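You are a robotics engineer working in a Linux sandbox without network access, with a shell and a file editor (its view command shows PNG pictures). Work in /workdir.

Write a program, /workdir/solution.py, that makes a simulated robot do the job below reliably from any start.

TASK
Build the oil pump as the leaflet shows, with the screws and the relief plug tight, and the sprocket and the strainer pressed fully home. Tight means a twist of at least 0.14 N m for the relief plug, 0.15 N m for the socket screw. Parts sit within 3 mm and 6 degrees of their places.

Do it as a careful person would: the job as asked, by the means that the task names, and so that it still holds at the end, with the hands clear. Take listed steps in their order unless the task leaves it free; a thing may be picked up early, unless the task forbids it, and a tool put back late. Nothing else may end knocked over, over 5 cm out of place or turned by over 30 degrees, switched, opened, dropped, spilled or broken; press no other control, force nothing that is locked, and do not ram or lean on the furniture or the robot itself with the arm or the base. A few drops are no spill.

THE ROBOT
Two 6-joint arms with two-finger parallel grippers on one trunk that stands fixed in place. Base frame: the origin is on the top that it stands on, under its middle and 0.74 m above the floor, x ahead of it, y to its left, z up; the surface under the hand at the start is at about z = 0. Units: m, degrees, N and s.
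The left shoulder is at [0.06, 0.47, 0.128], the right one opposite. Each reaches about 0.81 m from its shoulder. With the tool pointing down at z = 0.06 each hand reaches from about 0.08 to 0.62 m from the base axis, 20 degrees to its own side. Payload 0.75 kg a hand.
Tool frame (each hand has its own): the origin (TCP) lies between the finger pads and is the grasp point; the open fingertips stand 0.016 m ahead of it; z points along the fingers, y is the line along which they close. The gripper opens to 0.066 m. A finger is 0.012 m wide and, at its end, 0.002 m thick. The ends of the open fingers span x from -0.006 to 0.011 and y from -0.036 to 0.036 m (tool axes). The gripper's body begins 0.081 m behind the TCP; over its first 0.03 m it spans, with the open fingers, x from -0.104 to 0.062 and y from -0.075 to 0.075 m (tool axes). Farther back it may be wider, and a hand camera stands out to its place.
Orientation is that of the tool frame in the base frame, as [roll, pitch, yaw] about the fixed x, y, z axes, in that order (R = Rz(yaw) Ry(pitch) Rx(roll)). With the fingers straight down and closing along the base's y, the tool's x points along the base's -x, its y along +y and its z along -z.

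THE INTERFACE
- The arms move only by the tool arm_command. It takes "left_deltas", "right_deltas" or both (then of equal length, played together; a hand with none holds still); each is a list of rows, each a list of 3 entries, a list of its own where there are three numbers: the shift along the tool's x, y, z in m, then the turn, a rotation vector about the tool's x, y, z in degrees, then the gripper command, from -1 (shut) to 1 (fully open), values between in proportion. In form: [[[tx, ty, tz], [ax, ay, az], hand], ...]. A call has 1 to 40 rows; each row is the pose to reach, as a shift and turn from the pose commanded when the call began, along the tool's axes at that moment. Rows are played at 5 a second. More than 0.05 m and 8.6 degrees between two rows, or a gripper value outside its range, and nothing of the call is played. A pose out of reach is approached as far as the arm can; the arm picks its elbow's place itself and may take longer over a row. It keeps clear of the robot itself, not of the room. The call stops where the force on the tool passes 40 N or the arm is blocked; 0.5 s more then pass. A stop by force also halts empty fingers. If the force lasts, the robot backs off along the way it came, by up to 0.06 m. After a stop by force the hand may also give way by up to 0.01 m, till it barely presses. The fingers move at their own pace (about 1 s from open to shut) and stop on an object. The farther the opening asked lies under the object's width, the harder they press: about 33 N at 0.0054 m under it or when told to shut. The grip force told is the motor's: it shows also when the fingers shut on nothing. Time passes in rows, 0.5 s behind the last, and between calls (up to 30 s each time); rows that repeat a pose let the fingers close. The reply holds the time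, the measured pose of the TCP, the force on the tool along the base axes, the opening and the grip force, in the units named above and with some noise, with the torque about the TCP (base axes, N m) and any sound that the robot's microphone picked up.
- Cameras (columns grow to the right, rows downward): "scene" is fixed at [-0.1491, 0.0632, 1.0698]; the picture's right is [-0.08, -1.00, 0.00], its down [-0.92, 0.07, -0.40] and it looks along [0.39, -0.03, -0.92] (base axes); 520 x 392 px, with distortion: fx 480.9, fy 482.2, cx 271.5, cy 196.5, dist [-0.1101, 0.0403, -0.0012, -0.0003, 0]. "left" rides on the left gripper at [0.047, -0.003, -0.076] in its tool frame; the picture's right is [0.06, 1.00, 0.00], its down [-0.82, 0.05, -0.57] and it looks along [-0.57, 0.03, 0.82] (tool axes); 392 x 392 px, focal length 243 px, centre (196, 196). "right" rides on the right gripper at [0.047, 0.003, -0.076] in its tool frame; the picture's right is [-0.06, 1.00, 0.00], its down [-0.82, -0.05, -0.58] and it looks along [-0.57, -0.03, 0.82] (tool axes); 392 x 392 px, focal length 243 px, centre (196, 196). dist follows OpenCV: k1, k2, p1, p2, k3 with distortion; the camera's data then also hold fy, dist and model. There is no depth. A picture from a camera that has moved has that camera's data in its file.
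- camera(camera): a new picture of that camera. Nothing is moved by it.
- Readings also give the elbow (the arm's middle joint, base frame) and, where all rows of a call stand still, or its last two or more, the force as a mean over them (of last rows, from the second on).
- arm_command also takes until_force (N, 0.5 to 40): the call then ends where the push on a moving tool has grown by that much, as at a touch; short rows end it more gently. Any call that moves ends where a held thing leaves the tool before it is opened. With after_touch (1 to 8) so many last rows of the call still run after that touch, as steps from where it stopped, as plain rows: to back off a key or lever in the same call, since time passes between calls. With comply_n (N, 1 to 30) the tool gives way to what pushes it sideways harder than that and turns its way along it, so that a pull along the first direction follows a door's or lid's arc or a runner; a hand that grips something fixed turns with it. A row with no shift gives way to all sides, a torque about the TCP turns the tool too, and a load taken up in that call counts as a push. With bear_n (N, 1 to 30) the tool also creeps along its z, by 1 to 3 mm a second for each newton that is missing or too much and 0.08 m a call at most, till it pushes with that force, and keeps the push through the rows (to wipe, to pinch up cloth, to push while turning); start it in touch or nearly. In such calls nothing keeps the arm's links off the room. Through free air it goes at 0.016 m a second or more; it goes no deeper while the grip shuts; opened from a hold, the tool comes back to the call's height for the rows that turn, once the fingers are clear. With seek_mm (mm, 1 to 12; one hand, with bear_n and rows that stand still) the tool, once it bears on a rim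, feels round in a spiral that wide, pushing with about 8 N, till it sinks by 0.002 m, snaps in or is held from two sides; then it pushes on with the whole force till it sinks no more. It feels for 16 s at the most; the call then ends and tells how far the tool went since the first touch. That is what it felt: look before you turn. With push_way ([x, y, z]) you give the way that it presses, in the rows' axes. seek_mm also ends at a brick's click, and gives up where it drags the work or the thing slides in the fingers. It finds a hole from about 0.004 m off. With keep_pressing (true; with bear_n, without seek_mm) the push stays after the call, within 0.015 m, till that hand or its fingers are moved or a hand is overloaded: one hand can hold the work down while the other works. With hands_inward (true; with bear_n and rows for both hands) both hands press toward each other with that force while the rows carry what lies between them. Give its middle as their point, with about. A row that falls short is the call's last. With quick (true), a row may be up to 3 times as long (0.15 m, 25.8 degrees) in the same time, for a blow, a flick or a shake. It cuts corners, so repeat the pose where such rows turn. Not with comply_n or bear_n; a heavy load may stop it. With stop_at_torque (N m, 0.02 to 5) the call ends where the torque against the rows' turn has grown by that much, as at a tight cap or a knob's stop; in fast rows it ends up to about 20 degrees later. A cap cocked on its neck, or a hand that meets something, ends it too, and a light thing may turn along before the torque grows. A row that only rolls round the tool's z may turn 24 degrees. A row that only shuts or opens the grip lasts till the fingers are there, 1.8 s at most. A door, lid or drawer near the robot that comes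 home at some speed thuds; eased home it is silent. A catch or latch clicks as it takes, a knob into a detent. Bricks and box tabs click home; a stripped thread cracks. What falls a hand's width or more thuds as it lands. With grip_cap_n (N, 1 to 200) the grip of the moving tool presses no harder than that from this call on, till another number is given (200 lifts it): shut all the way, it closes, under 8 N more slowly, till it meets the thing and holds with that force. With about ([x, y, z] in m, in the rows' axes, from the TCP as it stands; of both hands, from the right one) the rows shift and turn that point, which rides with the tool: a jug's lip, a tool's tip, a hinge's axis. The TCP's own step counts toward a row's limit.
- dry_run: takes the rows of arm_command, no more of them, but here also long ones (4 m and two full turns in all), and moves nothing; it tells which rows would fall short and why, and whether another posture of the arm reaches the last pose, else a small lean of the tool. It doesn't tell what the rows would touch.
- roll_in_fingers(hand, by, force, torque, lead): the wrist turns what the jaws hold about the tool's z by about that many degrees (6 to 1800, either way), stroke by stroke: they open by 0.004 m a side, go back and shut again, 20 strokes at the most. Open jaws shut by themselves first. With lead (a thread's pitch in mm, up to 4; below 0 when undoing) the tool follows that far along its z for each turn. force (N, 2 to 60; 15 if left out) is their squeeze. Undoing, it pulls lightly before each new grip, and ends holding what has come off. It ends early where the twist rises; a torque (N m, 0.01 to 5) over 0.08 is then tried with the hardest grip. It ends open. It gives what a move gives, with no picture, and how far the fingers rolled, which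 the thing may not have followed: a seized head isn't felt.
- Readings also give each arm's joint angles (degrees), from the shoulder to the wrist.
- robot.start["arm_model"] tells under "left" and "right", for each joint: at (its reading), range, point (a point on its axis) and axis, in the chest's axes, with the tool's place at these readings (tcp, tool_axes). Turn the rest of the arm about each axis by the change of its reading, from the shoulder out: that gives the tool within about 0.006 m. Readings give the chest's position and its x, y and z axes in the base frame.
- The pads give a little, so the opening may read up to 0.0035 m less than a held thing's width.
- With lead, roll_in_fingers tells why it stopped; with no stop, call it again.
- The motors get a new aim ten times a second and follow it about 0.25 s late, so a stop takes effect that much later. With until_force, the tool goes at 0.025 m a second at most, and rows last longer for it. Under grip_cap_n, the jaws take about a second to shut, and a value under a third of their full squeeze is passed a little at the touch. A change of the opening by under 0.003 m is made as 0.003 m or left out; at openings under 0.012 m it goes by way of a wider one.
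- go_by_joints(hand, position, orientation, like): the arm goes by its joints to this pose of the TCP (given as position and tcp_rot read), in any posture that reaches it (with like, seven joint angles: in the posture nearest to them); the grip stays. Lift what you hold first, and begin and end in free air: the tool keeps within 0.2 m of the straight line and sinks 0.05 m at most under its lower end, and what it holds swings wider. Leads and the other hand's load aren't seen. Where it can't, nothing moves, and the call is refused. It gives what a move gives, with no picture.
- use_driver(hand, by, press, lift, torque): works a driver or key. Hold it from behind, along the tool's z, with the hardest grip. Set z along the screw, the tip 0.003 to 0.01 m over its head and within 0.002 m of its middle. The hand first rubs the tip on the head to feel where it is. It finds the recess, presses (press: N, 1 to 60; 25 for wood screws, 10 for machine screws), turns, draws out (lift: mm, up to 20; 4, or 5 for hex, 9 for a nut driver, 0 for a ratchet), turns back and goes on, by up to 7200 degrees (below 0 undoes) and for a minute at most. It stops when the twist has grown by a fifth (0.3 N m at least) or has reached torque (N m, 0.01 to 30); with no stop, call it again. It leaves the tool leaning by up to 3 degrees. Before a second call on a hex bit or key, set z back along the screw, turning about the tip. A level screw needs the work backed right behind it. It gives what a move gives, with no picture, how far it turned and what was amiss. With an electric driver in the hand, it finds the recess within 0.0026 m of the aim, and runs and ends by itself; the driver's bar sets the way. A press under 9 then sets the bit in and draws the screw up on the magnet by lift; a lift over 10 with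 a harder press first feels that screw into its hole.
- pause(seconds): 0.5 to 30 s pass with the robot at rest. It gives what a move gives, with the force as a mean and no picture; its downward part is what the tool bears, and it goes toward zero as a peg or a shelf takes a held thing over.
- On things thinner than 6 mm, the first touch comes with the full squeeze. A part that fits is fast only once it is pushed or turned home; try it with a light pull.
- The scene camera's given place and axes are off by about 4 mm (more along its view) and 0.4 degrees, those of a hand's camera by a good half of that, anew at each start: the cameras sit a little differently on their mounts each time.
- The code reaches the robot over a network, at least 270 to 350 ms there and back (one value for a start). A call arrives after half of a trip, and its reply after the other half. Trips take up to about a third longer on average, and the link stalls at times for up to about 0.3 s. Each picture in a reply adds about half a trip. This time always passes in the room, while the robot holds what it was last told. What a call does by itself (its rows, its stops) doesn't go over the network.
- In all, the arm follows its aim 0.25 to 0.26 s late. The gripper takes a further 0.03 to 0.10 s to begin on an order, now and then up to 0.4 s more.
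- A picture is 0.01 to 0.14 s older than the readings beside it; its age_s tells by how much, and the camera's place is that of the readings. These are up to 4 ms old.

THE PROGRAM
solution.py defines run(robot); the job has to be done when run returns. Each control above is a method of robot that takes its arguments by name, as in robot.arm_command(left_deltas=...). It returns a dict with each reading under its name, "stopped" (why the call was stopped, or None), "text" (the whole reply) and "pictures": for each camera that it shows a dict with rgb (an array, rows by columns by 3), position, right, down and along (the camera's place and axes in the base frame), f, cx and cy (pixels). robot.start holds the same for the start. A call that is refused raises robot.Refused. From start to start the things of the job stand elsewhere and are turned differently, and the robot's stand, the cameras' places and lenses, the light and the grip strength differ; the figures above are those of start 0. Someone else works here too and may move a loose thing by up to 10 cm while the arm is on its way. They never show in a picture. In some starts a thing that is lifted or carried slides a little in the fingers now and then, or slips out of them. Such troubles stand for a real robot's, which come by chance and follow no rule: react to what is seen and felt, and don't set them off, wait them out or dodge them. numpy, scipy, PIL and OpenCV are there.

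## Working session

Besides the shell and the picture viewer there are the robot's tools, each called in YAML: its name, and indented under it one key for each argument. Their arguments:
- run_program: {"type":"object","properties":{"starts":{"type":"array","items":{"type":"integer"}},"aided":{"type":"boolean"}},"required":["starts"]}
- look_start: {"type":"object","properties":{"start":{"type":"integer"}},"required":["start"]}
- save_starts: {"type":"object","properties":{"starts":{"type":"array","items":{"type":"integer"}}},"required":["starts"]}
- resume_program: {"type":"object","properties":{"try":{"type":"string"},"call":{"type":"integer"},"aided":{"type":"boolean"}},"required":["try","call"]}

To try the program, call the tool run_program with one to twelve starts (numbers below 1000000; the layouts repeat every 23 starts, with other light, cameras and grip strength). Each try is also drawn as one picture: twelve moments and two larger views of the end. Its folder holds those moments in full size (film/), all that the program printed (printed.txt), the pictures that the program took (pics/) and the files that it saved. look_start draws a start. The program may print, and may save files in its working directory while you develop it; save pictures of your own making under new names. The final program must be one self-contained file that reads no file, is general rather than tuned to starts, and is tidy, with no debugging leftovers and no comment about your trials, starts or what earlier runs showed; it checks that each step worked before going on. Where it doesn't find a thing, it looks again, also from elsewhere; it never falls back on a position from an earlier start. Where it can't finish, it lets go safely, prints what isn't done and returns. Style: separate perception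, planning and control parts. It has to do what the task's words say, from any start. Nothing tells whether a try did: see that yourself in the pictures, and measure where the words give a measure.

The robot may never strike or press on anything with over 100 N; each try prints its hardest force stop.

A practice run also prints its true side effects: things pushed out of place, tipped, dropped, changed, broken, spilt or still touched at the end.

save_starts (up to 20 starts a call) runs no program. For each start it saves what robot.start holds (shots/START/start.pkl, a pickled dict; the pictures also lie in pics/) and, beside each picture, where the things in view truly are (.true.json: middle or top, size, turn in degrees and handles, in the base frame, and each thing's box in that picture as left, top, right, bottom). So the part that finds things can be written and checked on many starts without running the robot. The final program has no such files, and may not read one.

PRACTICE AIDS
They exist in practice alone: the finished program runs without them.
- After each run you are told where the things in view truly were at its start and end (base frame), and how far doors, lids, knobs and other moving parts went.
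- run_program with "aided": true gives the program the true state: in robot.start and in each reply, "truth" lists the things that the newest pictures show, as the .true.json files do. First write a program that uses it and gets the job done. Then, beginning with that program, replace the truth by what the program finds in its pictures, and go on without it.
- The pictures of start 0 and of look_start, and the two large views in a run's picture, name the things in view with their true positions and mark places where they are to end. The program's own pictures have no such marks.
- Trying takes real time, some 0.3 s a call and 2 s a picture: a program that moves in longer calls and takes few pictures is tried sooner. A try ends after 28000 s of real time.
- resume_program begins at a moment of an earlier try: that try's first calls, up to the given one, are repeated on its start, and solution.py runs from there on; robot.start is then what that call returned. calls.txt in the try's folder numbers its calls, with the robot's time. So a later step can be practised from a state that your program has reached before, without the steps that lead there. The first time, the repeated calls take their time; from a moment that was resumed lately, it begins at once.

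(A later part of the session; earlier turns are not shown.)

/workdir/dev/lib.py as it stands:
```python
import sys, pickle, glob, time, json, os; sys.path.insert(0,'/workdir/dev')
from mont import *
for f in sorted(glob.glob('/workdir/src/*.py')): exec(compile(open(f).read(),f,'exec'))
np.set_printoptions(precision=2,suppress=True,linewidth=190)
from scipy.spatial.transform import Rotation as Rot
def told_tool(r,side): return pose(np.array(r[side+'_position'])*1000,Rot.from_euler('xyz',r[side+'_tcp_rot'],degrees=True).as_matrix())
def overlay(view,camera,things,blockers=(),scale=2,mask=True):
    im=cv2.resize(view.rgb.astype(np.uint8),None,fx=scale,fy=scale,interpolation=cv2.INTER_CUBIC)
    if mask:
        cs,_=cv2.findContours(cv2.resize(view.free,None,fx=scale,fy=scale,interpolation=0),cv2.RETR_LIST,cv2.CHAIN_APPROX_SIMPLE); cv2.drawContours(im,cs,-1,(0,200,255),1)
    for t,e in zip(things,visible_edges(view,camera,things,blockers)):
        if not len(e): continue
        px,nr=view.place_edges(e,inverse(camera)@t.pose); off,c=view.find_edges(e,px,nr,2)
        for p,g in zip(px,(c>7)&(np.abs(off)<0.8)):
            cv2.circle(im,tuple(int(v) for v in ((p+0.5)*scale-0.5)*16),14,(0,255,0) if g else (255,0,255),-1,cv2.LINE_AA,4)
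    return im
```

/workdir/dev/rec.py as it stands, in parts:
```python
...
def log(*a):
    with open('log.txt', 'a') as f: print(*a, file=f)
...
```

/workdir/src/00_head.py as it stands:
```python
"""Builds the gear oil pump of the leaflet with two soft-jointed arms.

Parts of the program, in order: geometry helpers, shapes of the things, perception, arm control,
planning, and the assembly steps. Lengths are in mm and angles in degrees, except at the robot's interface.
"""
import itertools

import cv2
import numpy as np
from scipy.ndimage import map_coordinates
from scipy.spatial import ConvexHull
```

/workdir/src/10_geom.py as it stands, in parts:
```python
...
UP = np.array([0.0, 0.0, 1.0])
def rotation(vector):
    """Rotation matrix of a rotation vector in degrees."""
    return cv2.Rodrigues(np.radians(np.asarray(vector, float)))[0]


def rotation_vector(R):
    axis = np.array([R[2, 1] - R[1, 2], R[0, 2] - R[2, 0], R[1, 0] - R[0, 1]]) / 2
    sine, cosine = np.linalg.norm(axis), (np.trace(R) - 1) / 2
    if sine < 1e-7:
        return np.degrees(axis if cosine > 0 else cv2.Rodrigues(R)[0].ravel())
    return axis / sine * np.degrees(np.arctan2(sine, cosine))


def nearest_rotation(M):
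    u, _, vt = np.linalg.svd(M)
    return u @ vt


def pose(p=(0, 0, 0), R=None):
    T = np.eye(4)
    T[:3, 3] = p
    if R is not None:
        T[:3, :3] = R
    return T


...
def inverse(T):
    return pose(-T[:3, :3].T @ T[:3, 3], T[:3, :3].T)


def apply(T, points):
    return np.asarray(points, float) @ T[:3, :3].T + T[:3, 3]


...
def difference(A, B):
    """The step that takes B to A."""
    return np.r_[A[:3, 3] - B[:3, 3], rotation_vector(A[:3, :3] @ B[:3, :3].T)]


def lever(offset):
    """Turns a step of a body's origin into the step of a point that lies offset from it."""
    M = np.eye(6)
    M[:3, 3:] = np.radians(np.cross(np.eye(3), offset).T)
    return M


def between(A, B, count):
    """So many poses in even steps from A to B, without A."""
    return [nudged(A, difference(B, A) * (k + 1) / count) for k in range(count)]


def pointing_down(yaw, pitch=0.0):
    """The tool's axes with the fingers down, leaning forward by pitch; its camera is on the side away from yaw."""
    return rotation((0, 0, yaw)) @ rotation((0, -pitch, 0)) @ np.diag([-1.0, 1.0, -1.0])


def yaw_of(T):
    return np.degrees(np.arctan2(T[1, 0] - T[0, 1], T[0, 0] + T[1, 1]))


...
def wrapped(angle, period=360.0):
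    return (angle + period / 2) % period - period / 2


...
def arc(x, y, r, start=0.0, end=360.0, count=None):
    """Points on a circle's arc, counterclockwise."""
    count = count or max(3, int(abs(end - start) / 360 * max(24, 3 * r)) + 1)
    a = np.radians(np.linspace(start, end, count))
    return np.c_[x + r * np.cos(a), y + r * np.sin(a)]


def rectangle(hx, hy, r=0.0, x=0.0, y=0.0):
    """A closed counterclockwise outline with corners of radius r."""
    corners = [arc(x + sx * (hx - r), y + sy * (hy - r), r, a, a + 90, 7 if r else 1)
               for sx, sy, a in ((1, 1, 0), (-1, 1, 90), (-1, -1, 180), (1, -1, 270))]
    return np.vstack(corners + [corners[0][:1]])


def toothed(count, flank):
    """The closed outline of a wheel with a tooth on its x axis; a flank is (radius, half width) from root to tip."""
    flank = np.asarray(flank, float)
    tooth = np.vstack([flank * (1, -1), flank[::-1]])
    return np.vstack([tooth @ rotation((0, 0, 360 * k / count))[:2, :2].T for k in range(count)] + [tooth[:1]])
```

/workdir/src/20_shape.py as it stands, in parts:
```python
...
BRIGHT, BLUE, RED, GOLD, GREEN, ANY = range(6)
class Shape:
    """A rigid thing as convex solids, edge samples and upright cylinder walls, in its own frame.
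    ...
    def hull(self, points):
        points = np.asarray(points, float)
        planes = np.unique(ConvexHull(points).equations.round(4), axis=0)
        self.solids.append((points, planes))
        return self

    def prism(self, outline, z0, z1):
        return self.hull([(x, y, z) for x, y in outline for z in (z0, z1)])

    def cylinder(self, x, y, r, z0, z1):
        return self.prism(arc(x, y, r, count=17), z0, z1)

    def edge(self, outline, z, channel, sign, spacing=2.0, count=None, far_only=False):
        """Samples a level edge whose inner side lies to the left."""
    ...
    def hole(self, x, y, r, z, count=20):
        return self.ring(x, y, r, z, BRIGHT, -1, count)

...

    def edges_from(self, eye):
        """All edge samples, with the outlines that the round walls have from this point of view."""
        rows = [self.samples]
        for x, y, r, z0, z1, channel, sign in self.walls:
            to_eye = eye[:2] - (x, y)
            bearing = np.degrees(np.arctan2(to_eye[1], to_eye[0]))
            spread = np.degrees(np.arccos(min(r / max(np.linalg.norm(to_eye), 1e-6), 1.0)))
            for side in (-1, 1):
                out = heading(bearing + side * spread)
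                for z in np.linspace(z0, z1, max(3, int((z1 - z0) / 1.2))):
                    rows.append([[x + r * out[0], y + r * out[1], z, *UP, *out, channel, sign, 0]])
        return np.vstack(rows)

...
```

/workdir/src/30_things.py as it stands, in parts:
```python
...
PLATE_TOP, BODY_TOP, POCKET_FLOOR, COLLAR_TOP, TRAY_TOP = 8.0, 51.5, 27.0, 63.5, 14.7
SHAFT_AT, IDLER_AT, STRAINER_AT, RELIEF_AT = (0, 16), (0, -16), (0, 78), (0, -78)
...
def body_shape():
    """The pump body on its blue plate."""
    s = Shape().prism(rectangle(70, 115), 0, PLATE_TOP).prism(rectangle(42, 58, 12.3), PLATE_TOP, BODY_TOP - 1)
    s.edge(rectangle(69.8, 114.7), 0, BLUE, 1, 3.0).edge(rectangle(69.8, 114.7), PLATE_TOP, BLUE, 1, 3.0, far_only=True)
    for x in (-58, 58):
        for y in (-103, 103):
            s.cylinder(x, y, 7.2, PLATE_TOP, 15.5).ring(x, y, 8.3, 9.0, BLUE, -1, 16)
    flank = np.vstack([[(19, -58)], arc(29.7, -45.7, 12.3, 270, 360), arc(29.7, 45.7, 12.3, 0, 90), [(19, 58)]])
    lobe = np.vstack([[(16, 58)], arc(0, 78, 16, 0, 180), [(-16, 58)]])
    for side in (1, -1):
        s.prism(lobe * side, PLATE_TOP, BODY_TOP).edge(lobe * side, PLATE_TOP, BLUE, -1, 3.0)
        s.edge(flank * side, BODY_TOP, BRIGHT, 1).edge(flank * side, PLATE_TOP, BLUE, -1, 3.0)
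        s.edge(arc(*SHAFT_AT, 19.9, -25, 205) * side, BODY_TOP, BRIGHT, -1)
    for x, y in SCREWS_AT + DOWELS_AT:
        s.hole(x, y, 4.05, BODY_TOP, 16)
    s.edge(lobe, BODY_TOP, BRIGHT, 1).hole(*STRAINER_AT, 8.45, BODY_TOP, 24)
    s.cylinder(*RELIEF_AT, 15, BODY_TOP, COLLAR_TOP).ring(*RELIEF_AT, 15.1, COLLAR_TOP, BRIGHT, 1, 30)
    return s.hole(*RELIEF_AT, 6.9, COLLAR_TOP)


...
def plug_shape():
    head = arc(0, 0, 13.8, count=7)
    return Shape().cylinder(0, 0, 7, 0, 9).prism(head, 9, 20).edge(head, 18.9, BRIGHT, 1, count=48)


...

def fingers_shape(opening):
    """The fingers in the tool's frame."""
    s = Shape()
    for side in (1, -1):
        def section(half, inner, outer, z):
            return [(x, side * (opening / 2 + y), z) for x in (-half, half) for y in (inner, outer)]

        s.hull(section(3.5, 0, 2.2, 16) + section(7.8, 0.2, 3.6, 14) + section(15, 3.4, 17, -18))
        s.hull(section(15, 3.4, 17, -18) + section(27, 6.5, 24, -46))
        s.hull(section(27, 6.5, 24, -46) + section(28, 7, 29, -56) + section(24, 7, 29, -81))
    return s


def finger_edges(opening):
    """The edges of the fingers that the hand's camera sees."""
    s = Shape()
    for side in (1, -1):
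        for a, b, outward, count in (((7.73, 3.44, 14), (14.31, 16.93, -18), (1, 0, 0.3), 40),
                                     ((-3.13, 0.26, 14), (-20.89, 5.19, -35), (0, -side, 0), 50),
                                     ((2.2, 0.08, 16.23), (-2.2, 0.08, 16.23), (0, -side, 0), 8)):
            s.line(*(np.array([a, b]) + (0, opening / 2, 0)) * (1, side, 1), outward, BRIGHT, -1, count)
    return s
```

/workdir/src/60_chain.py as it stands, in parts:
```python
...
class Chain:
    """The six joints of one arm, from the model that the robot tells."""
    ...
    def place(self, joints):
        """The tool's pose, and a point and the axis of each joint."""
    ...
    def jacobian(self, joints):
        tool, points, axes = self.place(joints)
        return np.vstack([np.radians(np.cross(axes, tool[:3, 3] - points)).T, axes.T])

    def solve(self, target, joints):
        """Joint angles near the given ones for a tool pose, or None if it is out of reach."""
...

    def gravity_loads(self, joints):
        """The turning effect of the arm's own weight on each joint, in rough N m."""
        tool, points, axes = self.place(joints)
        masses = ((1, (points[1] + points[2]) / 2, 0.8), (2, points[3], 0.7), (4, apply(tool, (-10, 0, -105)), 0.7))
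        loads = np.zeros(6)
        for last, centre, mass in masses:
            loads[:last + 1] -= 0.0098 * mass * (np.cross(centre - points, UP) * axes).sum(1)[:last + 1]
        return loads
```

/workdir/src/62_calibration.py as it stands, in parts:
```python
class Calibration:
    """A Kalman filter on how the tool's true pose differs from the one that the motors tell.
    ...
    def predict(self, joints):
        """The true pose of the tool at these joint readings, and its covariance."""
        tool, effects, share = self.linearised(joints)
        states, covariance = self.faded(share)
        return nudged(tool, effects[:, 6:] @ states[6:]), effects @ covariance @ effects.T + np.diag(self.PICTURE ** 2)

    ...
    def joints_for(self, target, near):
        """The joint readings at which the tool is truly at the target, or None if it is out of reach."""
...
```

```bash
cd /workdir && mkdir -p old && cp -r src old/src1 && python - <<'E'
import re
def sub(f,a,b,cnt=1):
    s=open(f).read(); assert a in s,(f,a); open(f,'w').write(s.replace(a,b,cnt))
sub('src/00_head.py','import itertools\n','import itertools\nfrom dataclasses import dataclass\n')
sub('src/10_geom.py','def nearest_rotation(M):','''def from_angles(roll, pitch, yaw):
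    return rotation((0, 0, yaw)) @ rotation((0, pitch, 0)) @ rotation((roll, 0, 0))


def to_angles(R):
    return np.degrees([np.arctan2(R[2, 1], R[2, 2]), -np.arcsin(R[2, 0]), np.arctan2(R[1, 0], R[0, 0])])


def nearest_rotation(M):''')
sub('src/10_geom.py','def toothed(count, flank):','''def box_surface(low, high, spacing):
    steps = [np.linspace(a, b, int(np.ceil((b - a) / spacing)) + 1) for a, b in zip(low, high)]
    grid = np.stack(np.meshgrid(*steps), -1).reshape(-1, 3)
    return grid[((grid == low) | (grid == high)).any(1)]


def toothed(count, flank):''')
sub('src/20_shape.py','''    def edges_from(self, eye):''','''    def corners(self):
        return np.vstack([points for points, _ in self.solids])

    def edges_from(self, eye):''')
sub('src/30_things.py','''    head = arc(0, 0, 13.8, count=7)
    return Shape().cylinder(0, 0, 7, 0, 9).prism(head, 9, 20).edge(head, 18.9, BRIGHT, 1, count=48)''',
'''    head = arc(0, 0, 13.8, 30, 390, 7)
    return Shape().cylinder(0, 0, 7, 0, 6).prism(head, 6, 19).edge(head, 18.9, BRIGHT, 1, count=48)''')
sub('src/30_things.py',"return s.hole(*RELIEF_AT, 6.9, COLLAR_TOP)","return s")
sub('src/30_things.py','''def fingers_shape(opening):''','''def key_shape():
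    return Shape().cylinder(0, 0, 5, 0, 106).prism(rectangle(9, 40), 104, 125)


def leaflet_shape():
    """The leaflet on its stand, from the middle of its lower edge, leaning back along x."""
    return Shape().hull([(x, y, z) for x, z in ((0, 0), (135, 265), (195, 0)) for y in (-210, 210)])


def trunk_shape(shoulders):
    """The robot's mast and the feet of its arms."""
    s = Shape().cylinder(0, 0, 55, 0, 900)
    for x, y, _ in shoulders:
        s.cylinder(x, y, 100, 0, 12).cylinder(x, y, 70, 0, 80)
    return s


FINGER_SECTIONS = np.array([(16, 3.5, 0, 2.2), (14, 7.8, 0.2, 3.6), (-18, 15, 3.4, 17), (-46, 27, 6.5, 24),
                            (-56, 28, 7, 29), (-81, 24, 7, 29)])
FINGERTIP = np.array([0.0, 0.0, 16.0])
GRIPPER_BOXES = [((-22, -78, -115), (22, 78, -81)), ((-120, -22, -150), (-60, 22, -100)),
                 ((38, -14, -90), (62, 14, -70)), ((-35, -35, -230), (35, 35, -120))]


def gripper_points(opening):
    """Points all over the fingers and the gripper's body, in the tool's frame."""
    depths = np.r_[16, 14:-82:-6]
    half, inner, outer = (np.interp(-depths, -FINGER_SECTIONS[:, 0], FINGER_SECTIONS[:, k]) for k in (1, 2, 3))
    fingers = [np.c_[half * across, side * (opening / 2 + face), depths]
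               for across in (-1, -0.5, 0, 0.5, 1) for face in (inner, outer) for side in (1, -1)]
    return np.vstack(fingers + [box_surface(low, high, 14) for low, high in GRIPPER_BOXES])


def fingers_shape(opening):''')
s=open('src/30_things.py').read()
a=s.index('    s = Shape()\n    for side in (1, -1):\n        def section'); b=s.index('def finger_edges')
s=s[:a]+'''    s = Shape()
    for side in (1, -1):
        for first, last in ((0, 2), (2, 3), (3, 5)):
            s.hull([(x, side * (opening / 2 + y), z) for z, half, inner, outer in FINGER_SECTIONS[first:last + 1]
                    for x in (-half, half) for y in (inner, outer)])
    return s


'''+s[b:]
open('src/30_things.py','w').write(s)
sub('src/60_chain.py','''    def gravity_loads(self, joints):''','''    def reach(self, target):
        """Joint angles with the elbow up for a tool pose, or None if it is too far or near a joint's limit."""
        wrist = apply(target @ inverse(self.tool), self.points[4]) - self.points[1]
        span = np.linalg.norm(self.points[2] - self.points[1]) + np.linalg.norm(self.points[4] - self.points[2])
        if np.linalg.norm(wrist) > 0.965 * span:
            return None
        bearing = np.degrees(np.arctan2(wrist[1], wrist[0]))
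        joints = np.array([bearing * np.sign(self.axes[0, 2]), 0.0, 90.0, 0.0, 90.0, 0.0])
        seed = self.place(joints)[0]
        joints[5] = yaw_of(inverse(seed) @ target)
        joints = self.solve(target, joints)
        if joints is None:
            return None
        joints[5] = wrapped(joints[5])
        return joints if self.allows(joints) and abs(joints[3]) < 85 and joints[4] > 20 else None

    def allows(self, joints):
        return ((joints > self.limits[:, 0] + 5) & (joints < self.limits[:, 1] - 5)).all()

    def gravity_loads(self, joints):''')
E
cat > src/65_arm.py <<'E'
class Trouble(Exception):
    """A step has gone wrong in a way that another try may mend."""


class Friction:
    """Learns how far each joint's aim has to lead it: an offset, a sag under load, and a band of dry friction."""

    def __init__(self):
        self.states = np.array([[0.0] * 6, [0, -0.165, -0.15, -0.55, -0.45, 0], [0.18, 0.47, 0.42, 0.17, 0.22, 0.13]]).T
        self.covariance = np.tile(np.diag([0.06, 0.03, 0.06]) ** 2, (6, 1, 1))

    def lead(self, loads, ways):
        return self.states[:, 0] + self.states[:, 1] * loads + self.states[:, 2] * ways

    def expect_change(self, spread):
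        self.covariance[:, 0, 0] += spread ** 2

    def learn(self, lead, loads, moved):
        """A joint that has come to rest in free air trails its aim by all of these."""
        self.expect_change(0.015)
        for joint in np.flatnonzero(np.abs(moved) > 0.6):
            h, P = np.array([1.0, loads[joint], np.sign(moved[joint])]), self.covariance[joint]
            miss, variance = lead[joint] - h @ self.states[joint], h @ P @ h + 0.16 ** 2
            if miss ** 2 < 12 * variance:
                self.states[joint] += P @ h * miss / variance
                self.covariance[joint] = P - np.outer(P @ h, h @ P) / variance


class Arm:
    """Moves one arm to true poses, against the friction and the softness of its joints."""

    FULL_OPENING = 66.0
    SHOULDER, ROLL = 1, 5
    SCATTER = np.array([0.1, 0.1, 0.12, 0.1, 0.1, 0.1])

    def __init__(self, robot, side):
        self.robot, self.side, start = robot, side, robot.start
        chest = pose(np.array(start["chest position"]) * 1000, nearest_rotation(np.array(start["chest axes"]).T))
        self.chain = Chain(start["arm_model"][side], chest)
        self.calibration, self.friction = Calibration(self.chain), Friction()
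        self.note(start)
        self.aim, self.asked_opening = self.joints, self.FULL_OPENING

    def note(self, reply):
        """Takes in the readings of a reply; the reading of the tool's pose sharpens those of the joints."""
        def reading(name):
            return np.array(reply[f"{self.side}_{name}"], float)

        self.read = pose(reading("position") * 1000, from_angles(*reading("tcp_rot")))
        joints = reading("joint angles")[Chain.JOINTS]
        J, miss = self.chain.jacobian(joints), difference(self.read, self.chain.place(joints)[0])
        self.joints = joints + np.linalg.solve(J.T @ J + 0.5 * np.eye(6), J.T @ miss)
        self.opening, self.force = float(reading("opening")) * 1000, reading("ft_force")
        self.twist, self.reply = -reading("torque") @ self.read[:3, 2], reply

    def tool(self):
        return self.calibration.predict(self.joints)[0]

    def aim_for(self, joints, ways=0):
        return joints + self.friction.lead(self.chain.gravity_loads(joints), ways)

    def relax(self):
        """Sets the aim to where the joints are, so that the arm pushes on nothing."""
        self.aim = self.aim_for(self.joints)
        T = self.chain.place(self.aim)[0]
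        self.note(self.robot.go_by_joints(hand=self.side, position=(T[:3, 3] / 1000).tolist(),
                                          orientation=to_angles(T[:3, :3]).tolist(),
                                          like=np.insert(self.aim, 2, 0.0).tolist()))

    def command(self, steps, **options):
        """Plays rows, given as poses from the commanded one; a call that is cut short leaves the arm relaxed."""
        grip = 2 * self.asked_opening / self.FULL_OPENING - 1
        rows = [[(shift / 1000).tolist(), turn.tolist(), grip] for shift, turn in steps]
        self.note(self.robot.arm_command(**{self.side + "_deltas": rows}, **options))
        self.stop = self.reply["stopped"]
        dev_command(self, options)  #DEV
        if self.stop:
            self.relax()
        return not self.stop

    def play(self, aims, **options):
        """Commands these joint angles, one set to a row."""
        while aims:
            back, steps = inverse(self.chain.place(self.aim)[0]), []
            for aim in aims[:40]:
                step = back @ self.chain.place(aim)[0]
                if np.abs(aim - self.aim).sum() > 170 and np.linalg.norm(rotation_vector(step[:3, :3])) > 140:
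                    break
                steps.append((step[:3, 3], rotation_vector(step[:3, :3])))
            self.aim, aims = aims[len(steps) - 1], aims[len(steps):]
            if not self.command(steps, **options):
                raise Trouble(f"the {self.side} arm was stopped: {self.stop}")

    def rows_to(self, last, aim, stride):
        """Even steps from one aim to another, none longer than the stride or than a row may turn."""
        count = 1
        while True:
            aims = np.linspace(last, aim, count + 1)
            poses = [self.chain.place(a)[0] for a in aims]
            steps = np.array([difference(b, a) for a, b in zip(poses, poses[1:])]).reshape(-1, 2, 3)
            over = max((np.linalg.norm(steps, axis=2) / (stride, 7.5)).max(), np.abs(aims[1] - aims[0]).max() / 12)
            if over <= 1:
                return list(aims[1:])
            count = int(np.ceil(count * over))

    def follow(self, *legs, stride=40.0, free=True, extra=0.0):
        """Goes along legs, each a list of joint readings; it takes up the joints' slack first and rests after each."""
        aims, here = [self.aim], self.joints
        for leg in legs:
            for index, there in enumerate(leg):
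                moved = there - here
                ways = np.clip(moved / 0.05, -1, 1)
                if index == 0 and np.abs(moved).max() > 1:
                    aims += self.rows_to(aims[-1], self.aim_for(here, ways), 40.0)
                aims += self.rows_to(aims[-1], self.aim_for(there, ways) + ways * extra, stride)
                here = there
            aims += aims[-1:] * 2
        self.play(aims[1:] + [self.aim_for(here)])
        if free:
            self.friction.learn(aims[-1] - self.joints, self.chain.gravity_loads(self.joints), moved)

    def straight(self, start, end, near):
        """Joint readings along a straight line between true poses, or None if it leaves the arm's reach."""
        path = []
        for T in between(start, end, int(np.linalg.norm(end[:3, 3] - start[:3, 3]) / 25) + 1):
            near = self.calibration.joints_for(T, near)
            if near is None:
                return None
            path.append(near)
        return path

    def move(self, target, stride=12.0, free=True):
        """Goes straight to a true pose nearby."""
        path = self.straight(self.tool(), target, self.joints)
        if path is None:
            raise Trouble(f"the {self.side} arm can't reach")
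        self.follow(path, stride=stride, free=free)

    def grip(self, opening, **options):
        self.asked_opening = min(opening, self.FULL_OPENING)
        self.play([self.aim] * 2, **options)

    def dip_way(self, point):
        """How a point of the tool moves for each mm that the shoulder alone raises it, and the turn for that."""
        motion = lever(self.tool()[:3, :3] @ point)[:3] @ self.chain.jacobian(self.joints)[:, self.SHOULDER]
        return motion / motion[2], np.eye(6)[self.SHOULDER] / motion[2]

    def dip(self, point, depth):
        """Lowers a point of the tool by the shoulder alone, which leaves no sideways scatter."""
        self.follow([self.joints - depth * self.dip_way(point)[1]], stride=4.0, free=False)

    def correction(self, miss, point, tolerance):
        """The change of joints that best makes up for a miss at a point of the tool, moving few of them."""
        J = lever(self.tool()[:3, :3] @ point) @ self.chain.jacobian(self.joints) / tolerance[:, None]
        miss, options = miss / tolerance, []
        for used in list(itertools.product((0, 1), repeat=6))[1:]:
            change = np.linalg.lstsq(J * used, miss, rcond=None)[0] * used
            options.append((np.sum((J @ change - miss) ** 2) + 0.5 * np.sum((J * self.SCATTER * used) ** 2), change))
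        return min(options, key=lambda option: option[0])[1]

    def line_up(self, target, point, heights, sideways, turn=0.6, tries=8):
        """Brings a point of the tool to where a dip of the shoulder takes it to its place in the target pose.

        It ends between the two heights over that place, and gives the sideways miss that is left.
        """
        tolerance, extra = np.array([sideways, sideways, 0.8, 0.6, 0.6, turn]), np.zeros(6)
        for attempt in range(tries + 1):
            tool, way = self.tool(), self.dip_way(point)[0]
            miss = np.r_[apply(target, point) - apply(tool, point), difference(target, tool)[3:]]
            inside = heights[0] <= -miss[2] <= heights[1]
            miss[:3] += way * (-miss[2] if inside else np.mean(heights))
            near = np.hypot(*miss[:2]) < sideways * (1 + 0.5 * attempt / tries)
            if attempt == tries or (inside and near and (np.abs(miss[3:]) < 1.5 * tolerance[3:]).all()):
                log("    line_up", attempt, miss)  #DEV
                return np.hypot(*miss[:2])
            before, change = self.joints, self.correction(miss, point, tolerance)
            self.follow([before + change], free=False, extra=extra)
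            short = np.abs(change) - (self.joints - before) * np.sign(change)
            extra = np.where(change == 0, extra, (extra + 0.4 * short.clip(-0.2, 0.2)).clip(-0.2, 0.4))

    def bear(self, force, seek=None, turns=(0.0, 0.0)):
        """Pushes straight down, feeling round for a hole or turning about the upright if asked; then relaxes."""
        down = -self.tool()[2, :3]
        options = {"bear_n": force, **({"seek_mm": seek} if seek else {})}
        if down[2] < 0.999:
            options["push_way"] = down.tolist()
        if self.command([(np.zeros(3), down * turn) for turn in turns], **options):
            self.relax()

    def roll(self, angle, step=22.0, **options):
        """Turns the wrist alone; tells whether it went all the way."""
        count = int(np.ceil(abs(angle) / step))
        self.aim = self.aim + angle * np.eye(6)[self.ROLL]
        turns = np.r_[np.arange(1, count + 1), count] / count * angle
        return self.command([(np.zeros(3), UP * turn) for turn in turns], **options)


E
python - <<'E'
exec(open('/workdir/dev/lib.py').read().replace("for f in sorted","log=lambda *a:0\nfor f in sorted"))
st=pickle.load(open('/workdir/shots/0/start.pkl','rb'))
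class R: start=st
import time
for side,k in (('left',1),('right',-1)):
    a=Arm(R,side); c=a.chain
    print(np.linalg.norm(c.points[2]-c.points[1]),np.linalg.norm(c.points[4]-c.points[2]))
    t=time.time()
    for yaw,p in ((0,0),(90,0),(-120,20),(170,-25)):
        print(side,yaw,p,c.reach(pose((255,95 if k>0 else 0,80),pointing_down(yaw,p))))
    print(time.time()-t)
print(len(gripper_points(20)))
E
```

```text
305.8675530356236 300.0107664734718
left 0 0 [62.54 17.35 95.58  0.05 67.09 62.49]
left 90 0 [ 62.55  17.33  95.61   0.02  67.01 152.52]
left -120 20 [ 54.07  12.82 104.91  22.1   55.9  -77.43]
left 170 -25 [  72.8    11.31  108.6   -28.67   51.73 -100.88]
0.014877080917358398
305.9194011500415 299.9914332110169
right 0 0 [67.47 33.69 68.81  0.05 77.53 67.39]
right 90 0 [ 67.49  33.68  68.81  -0.01  77.55 -22.58]
right -120 20 None
right 170 -25 [ 77.02  32.32  74.89 -26.2   73.19 -85.26]
0.0052471160888671875
886
```

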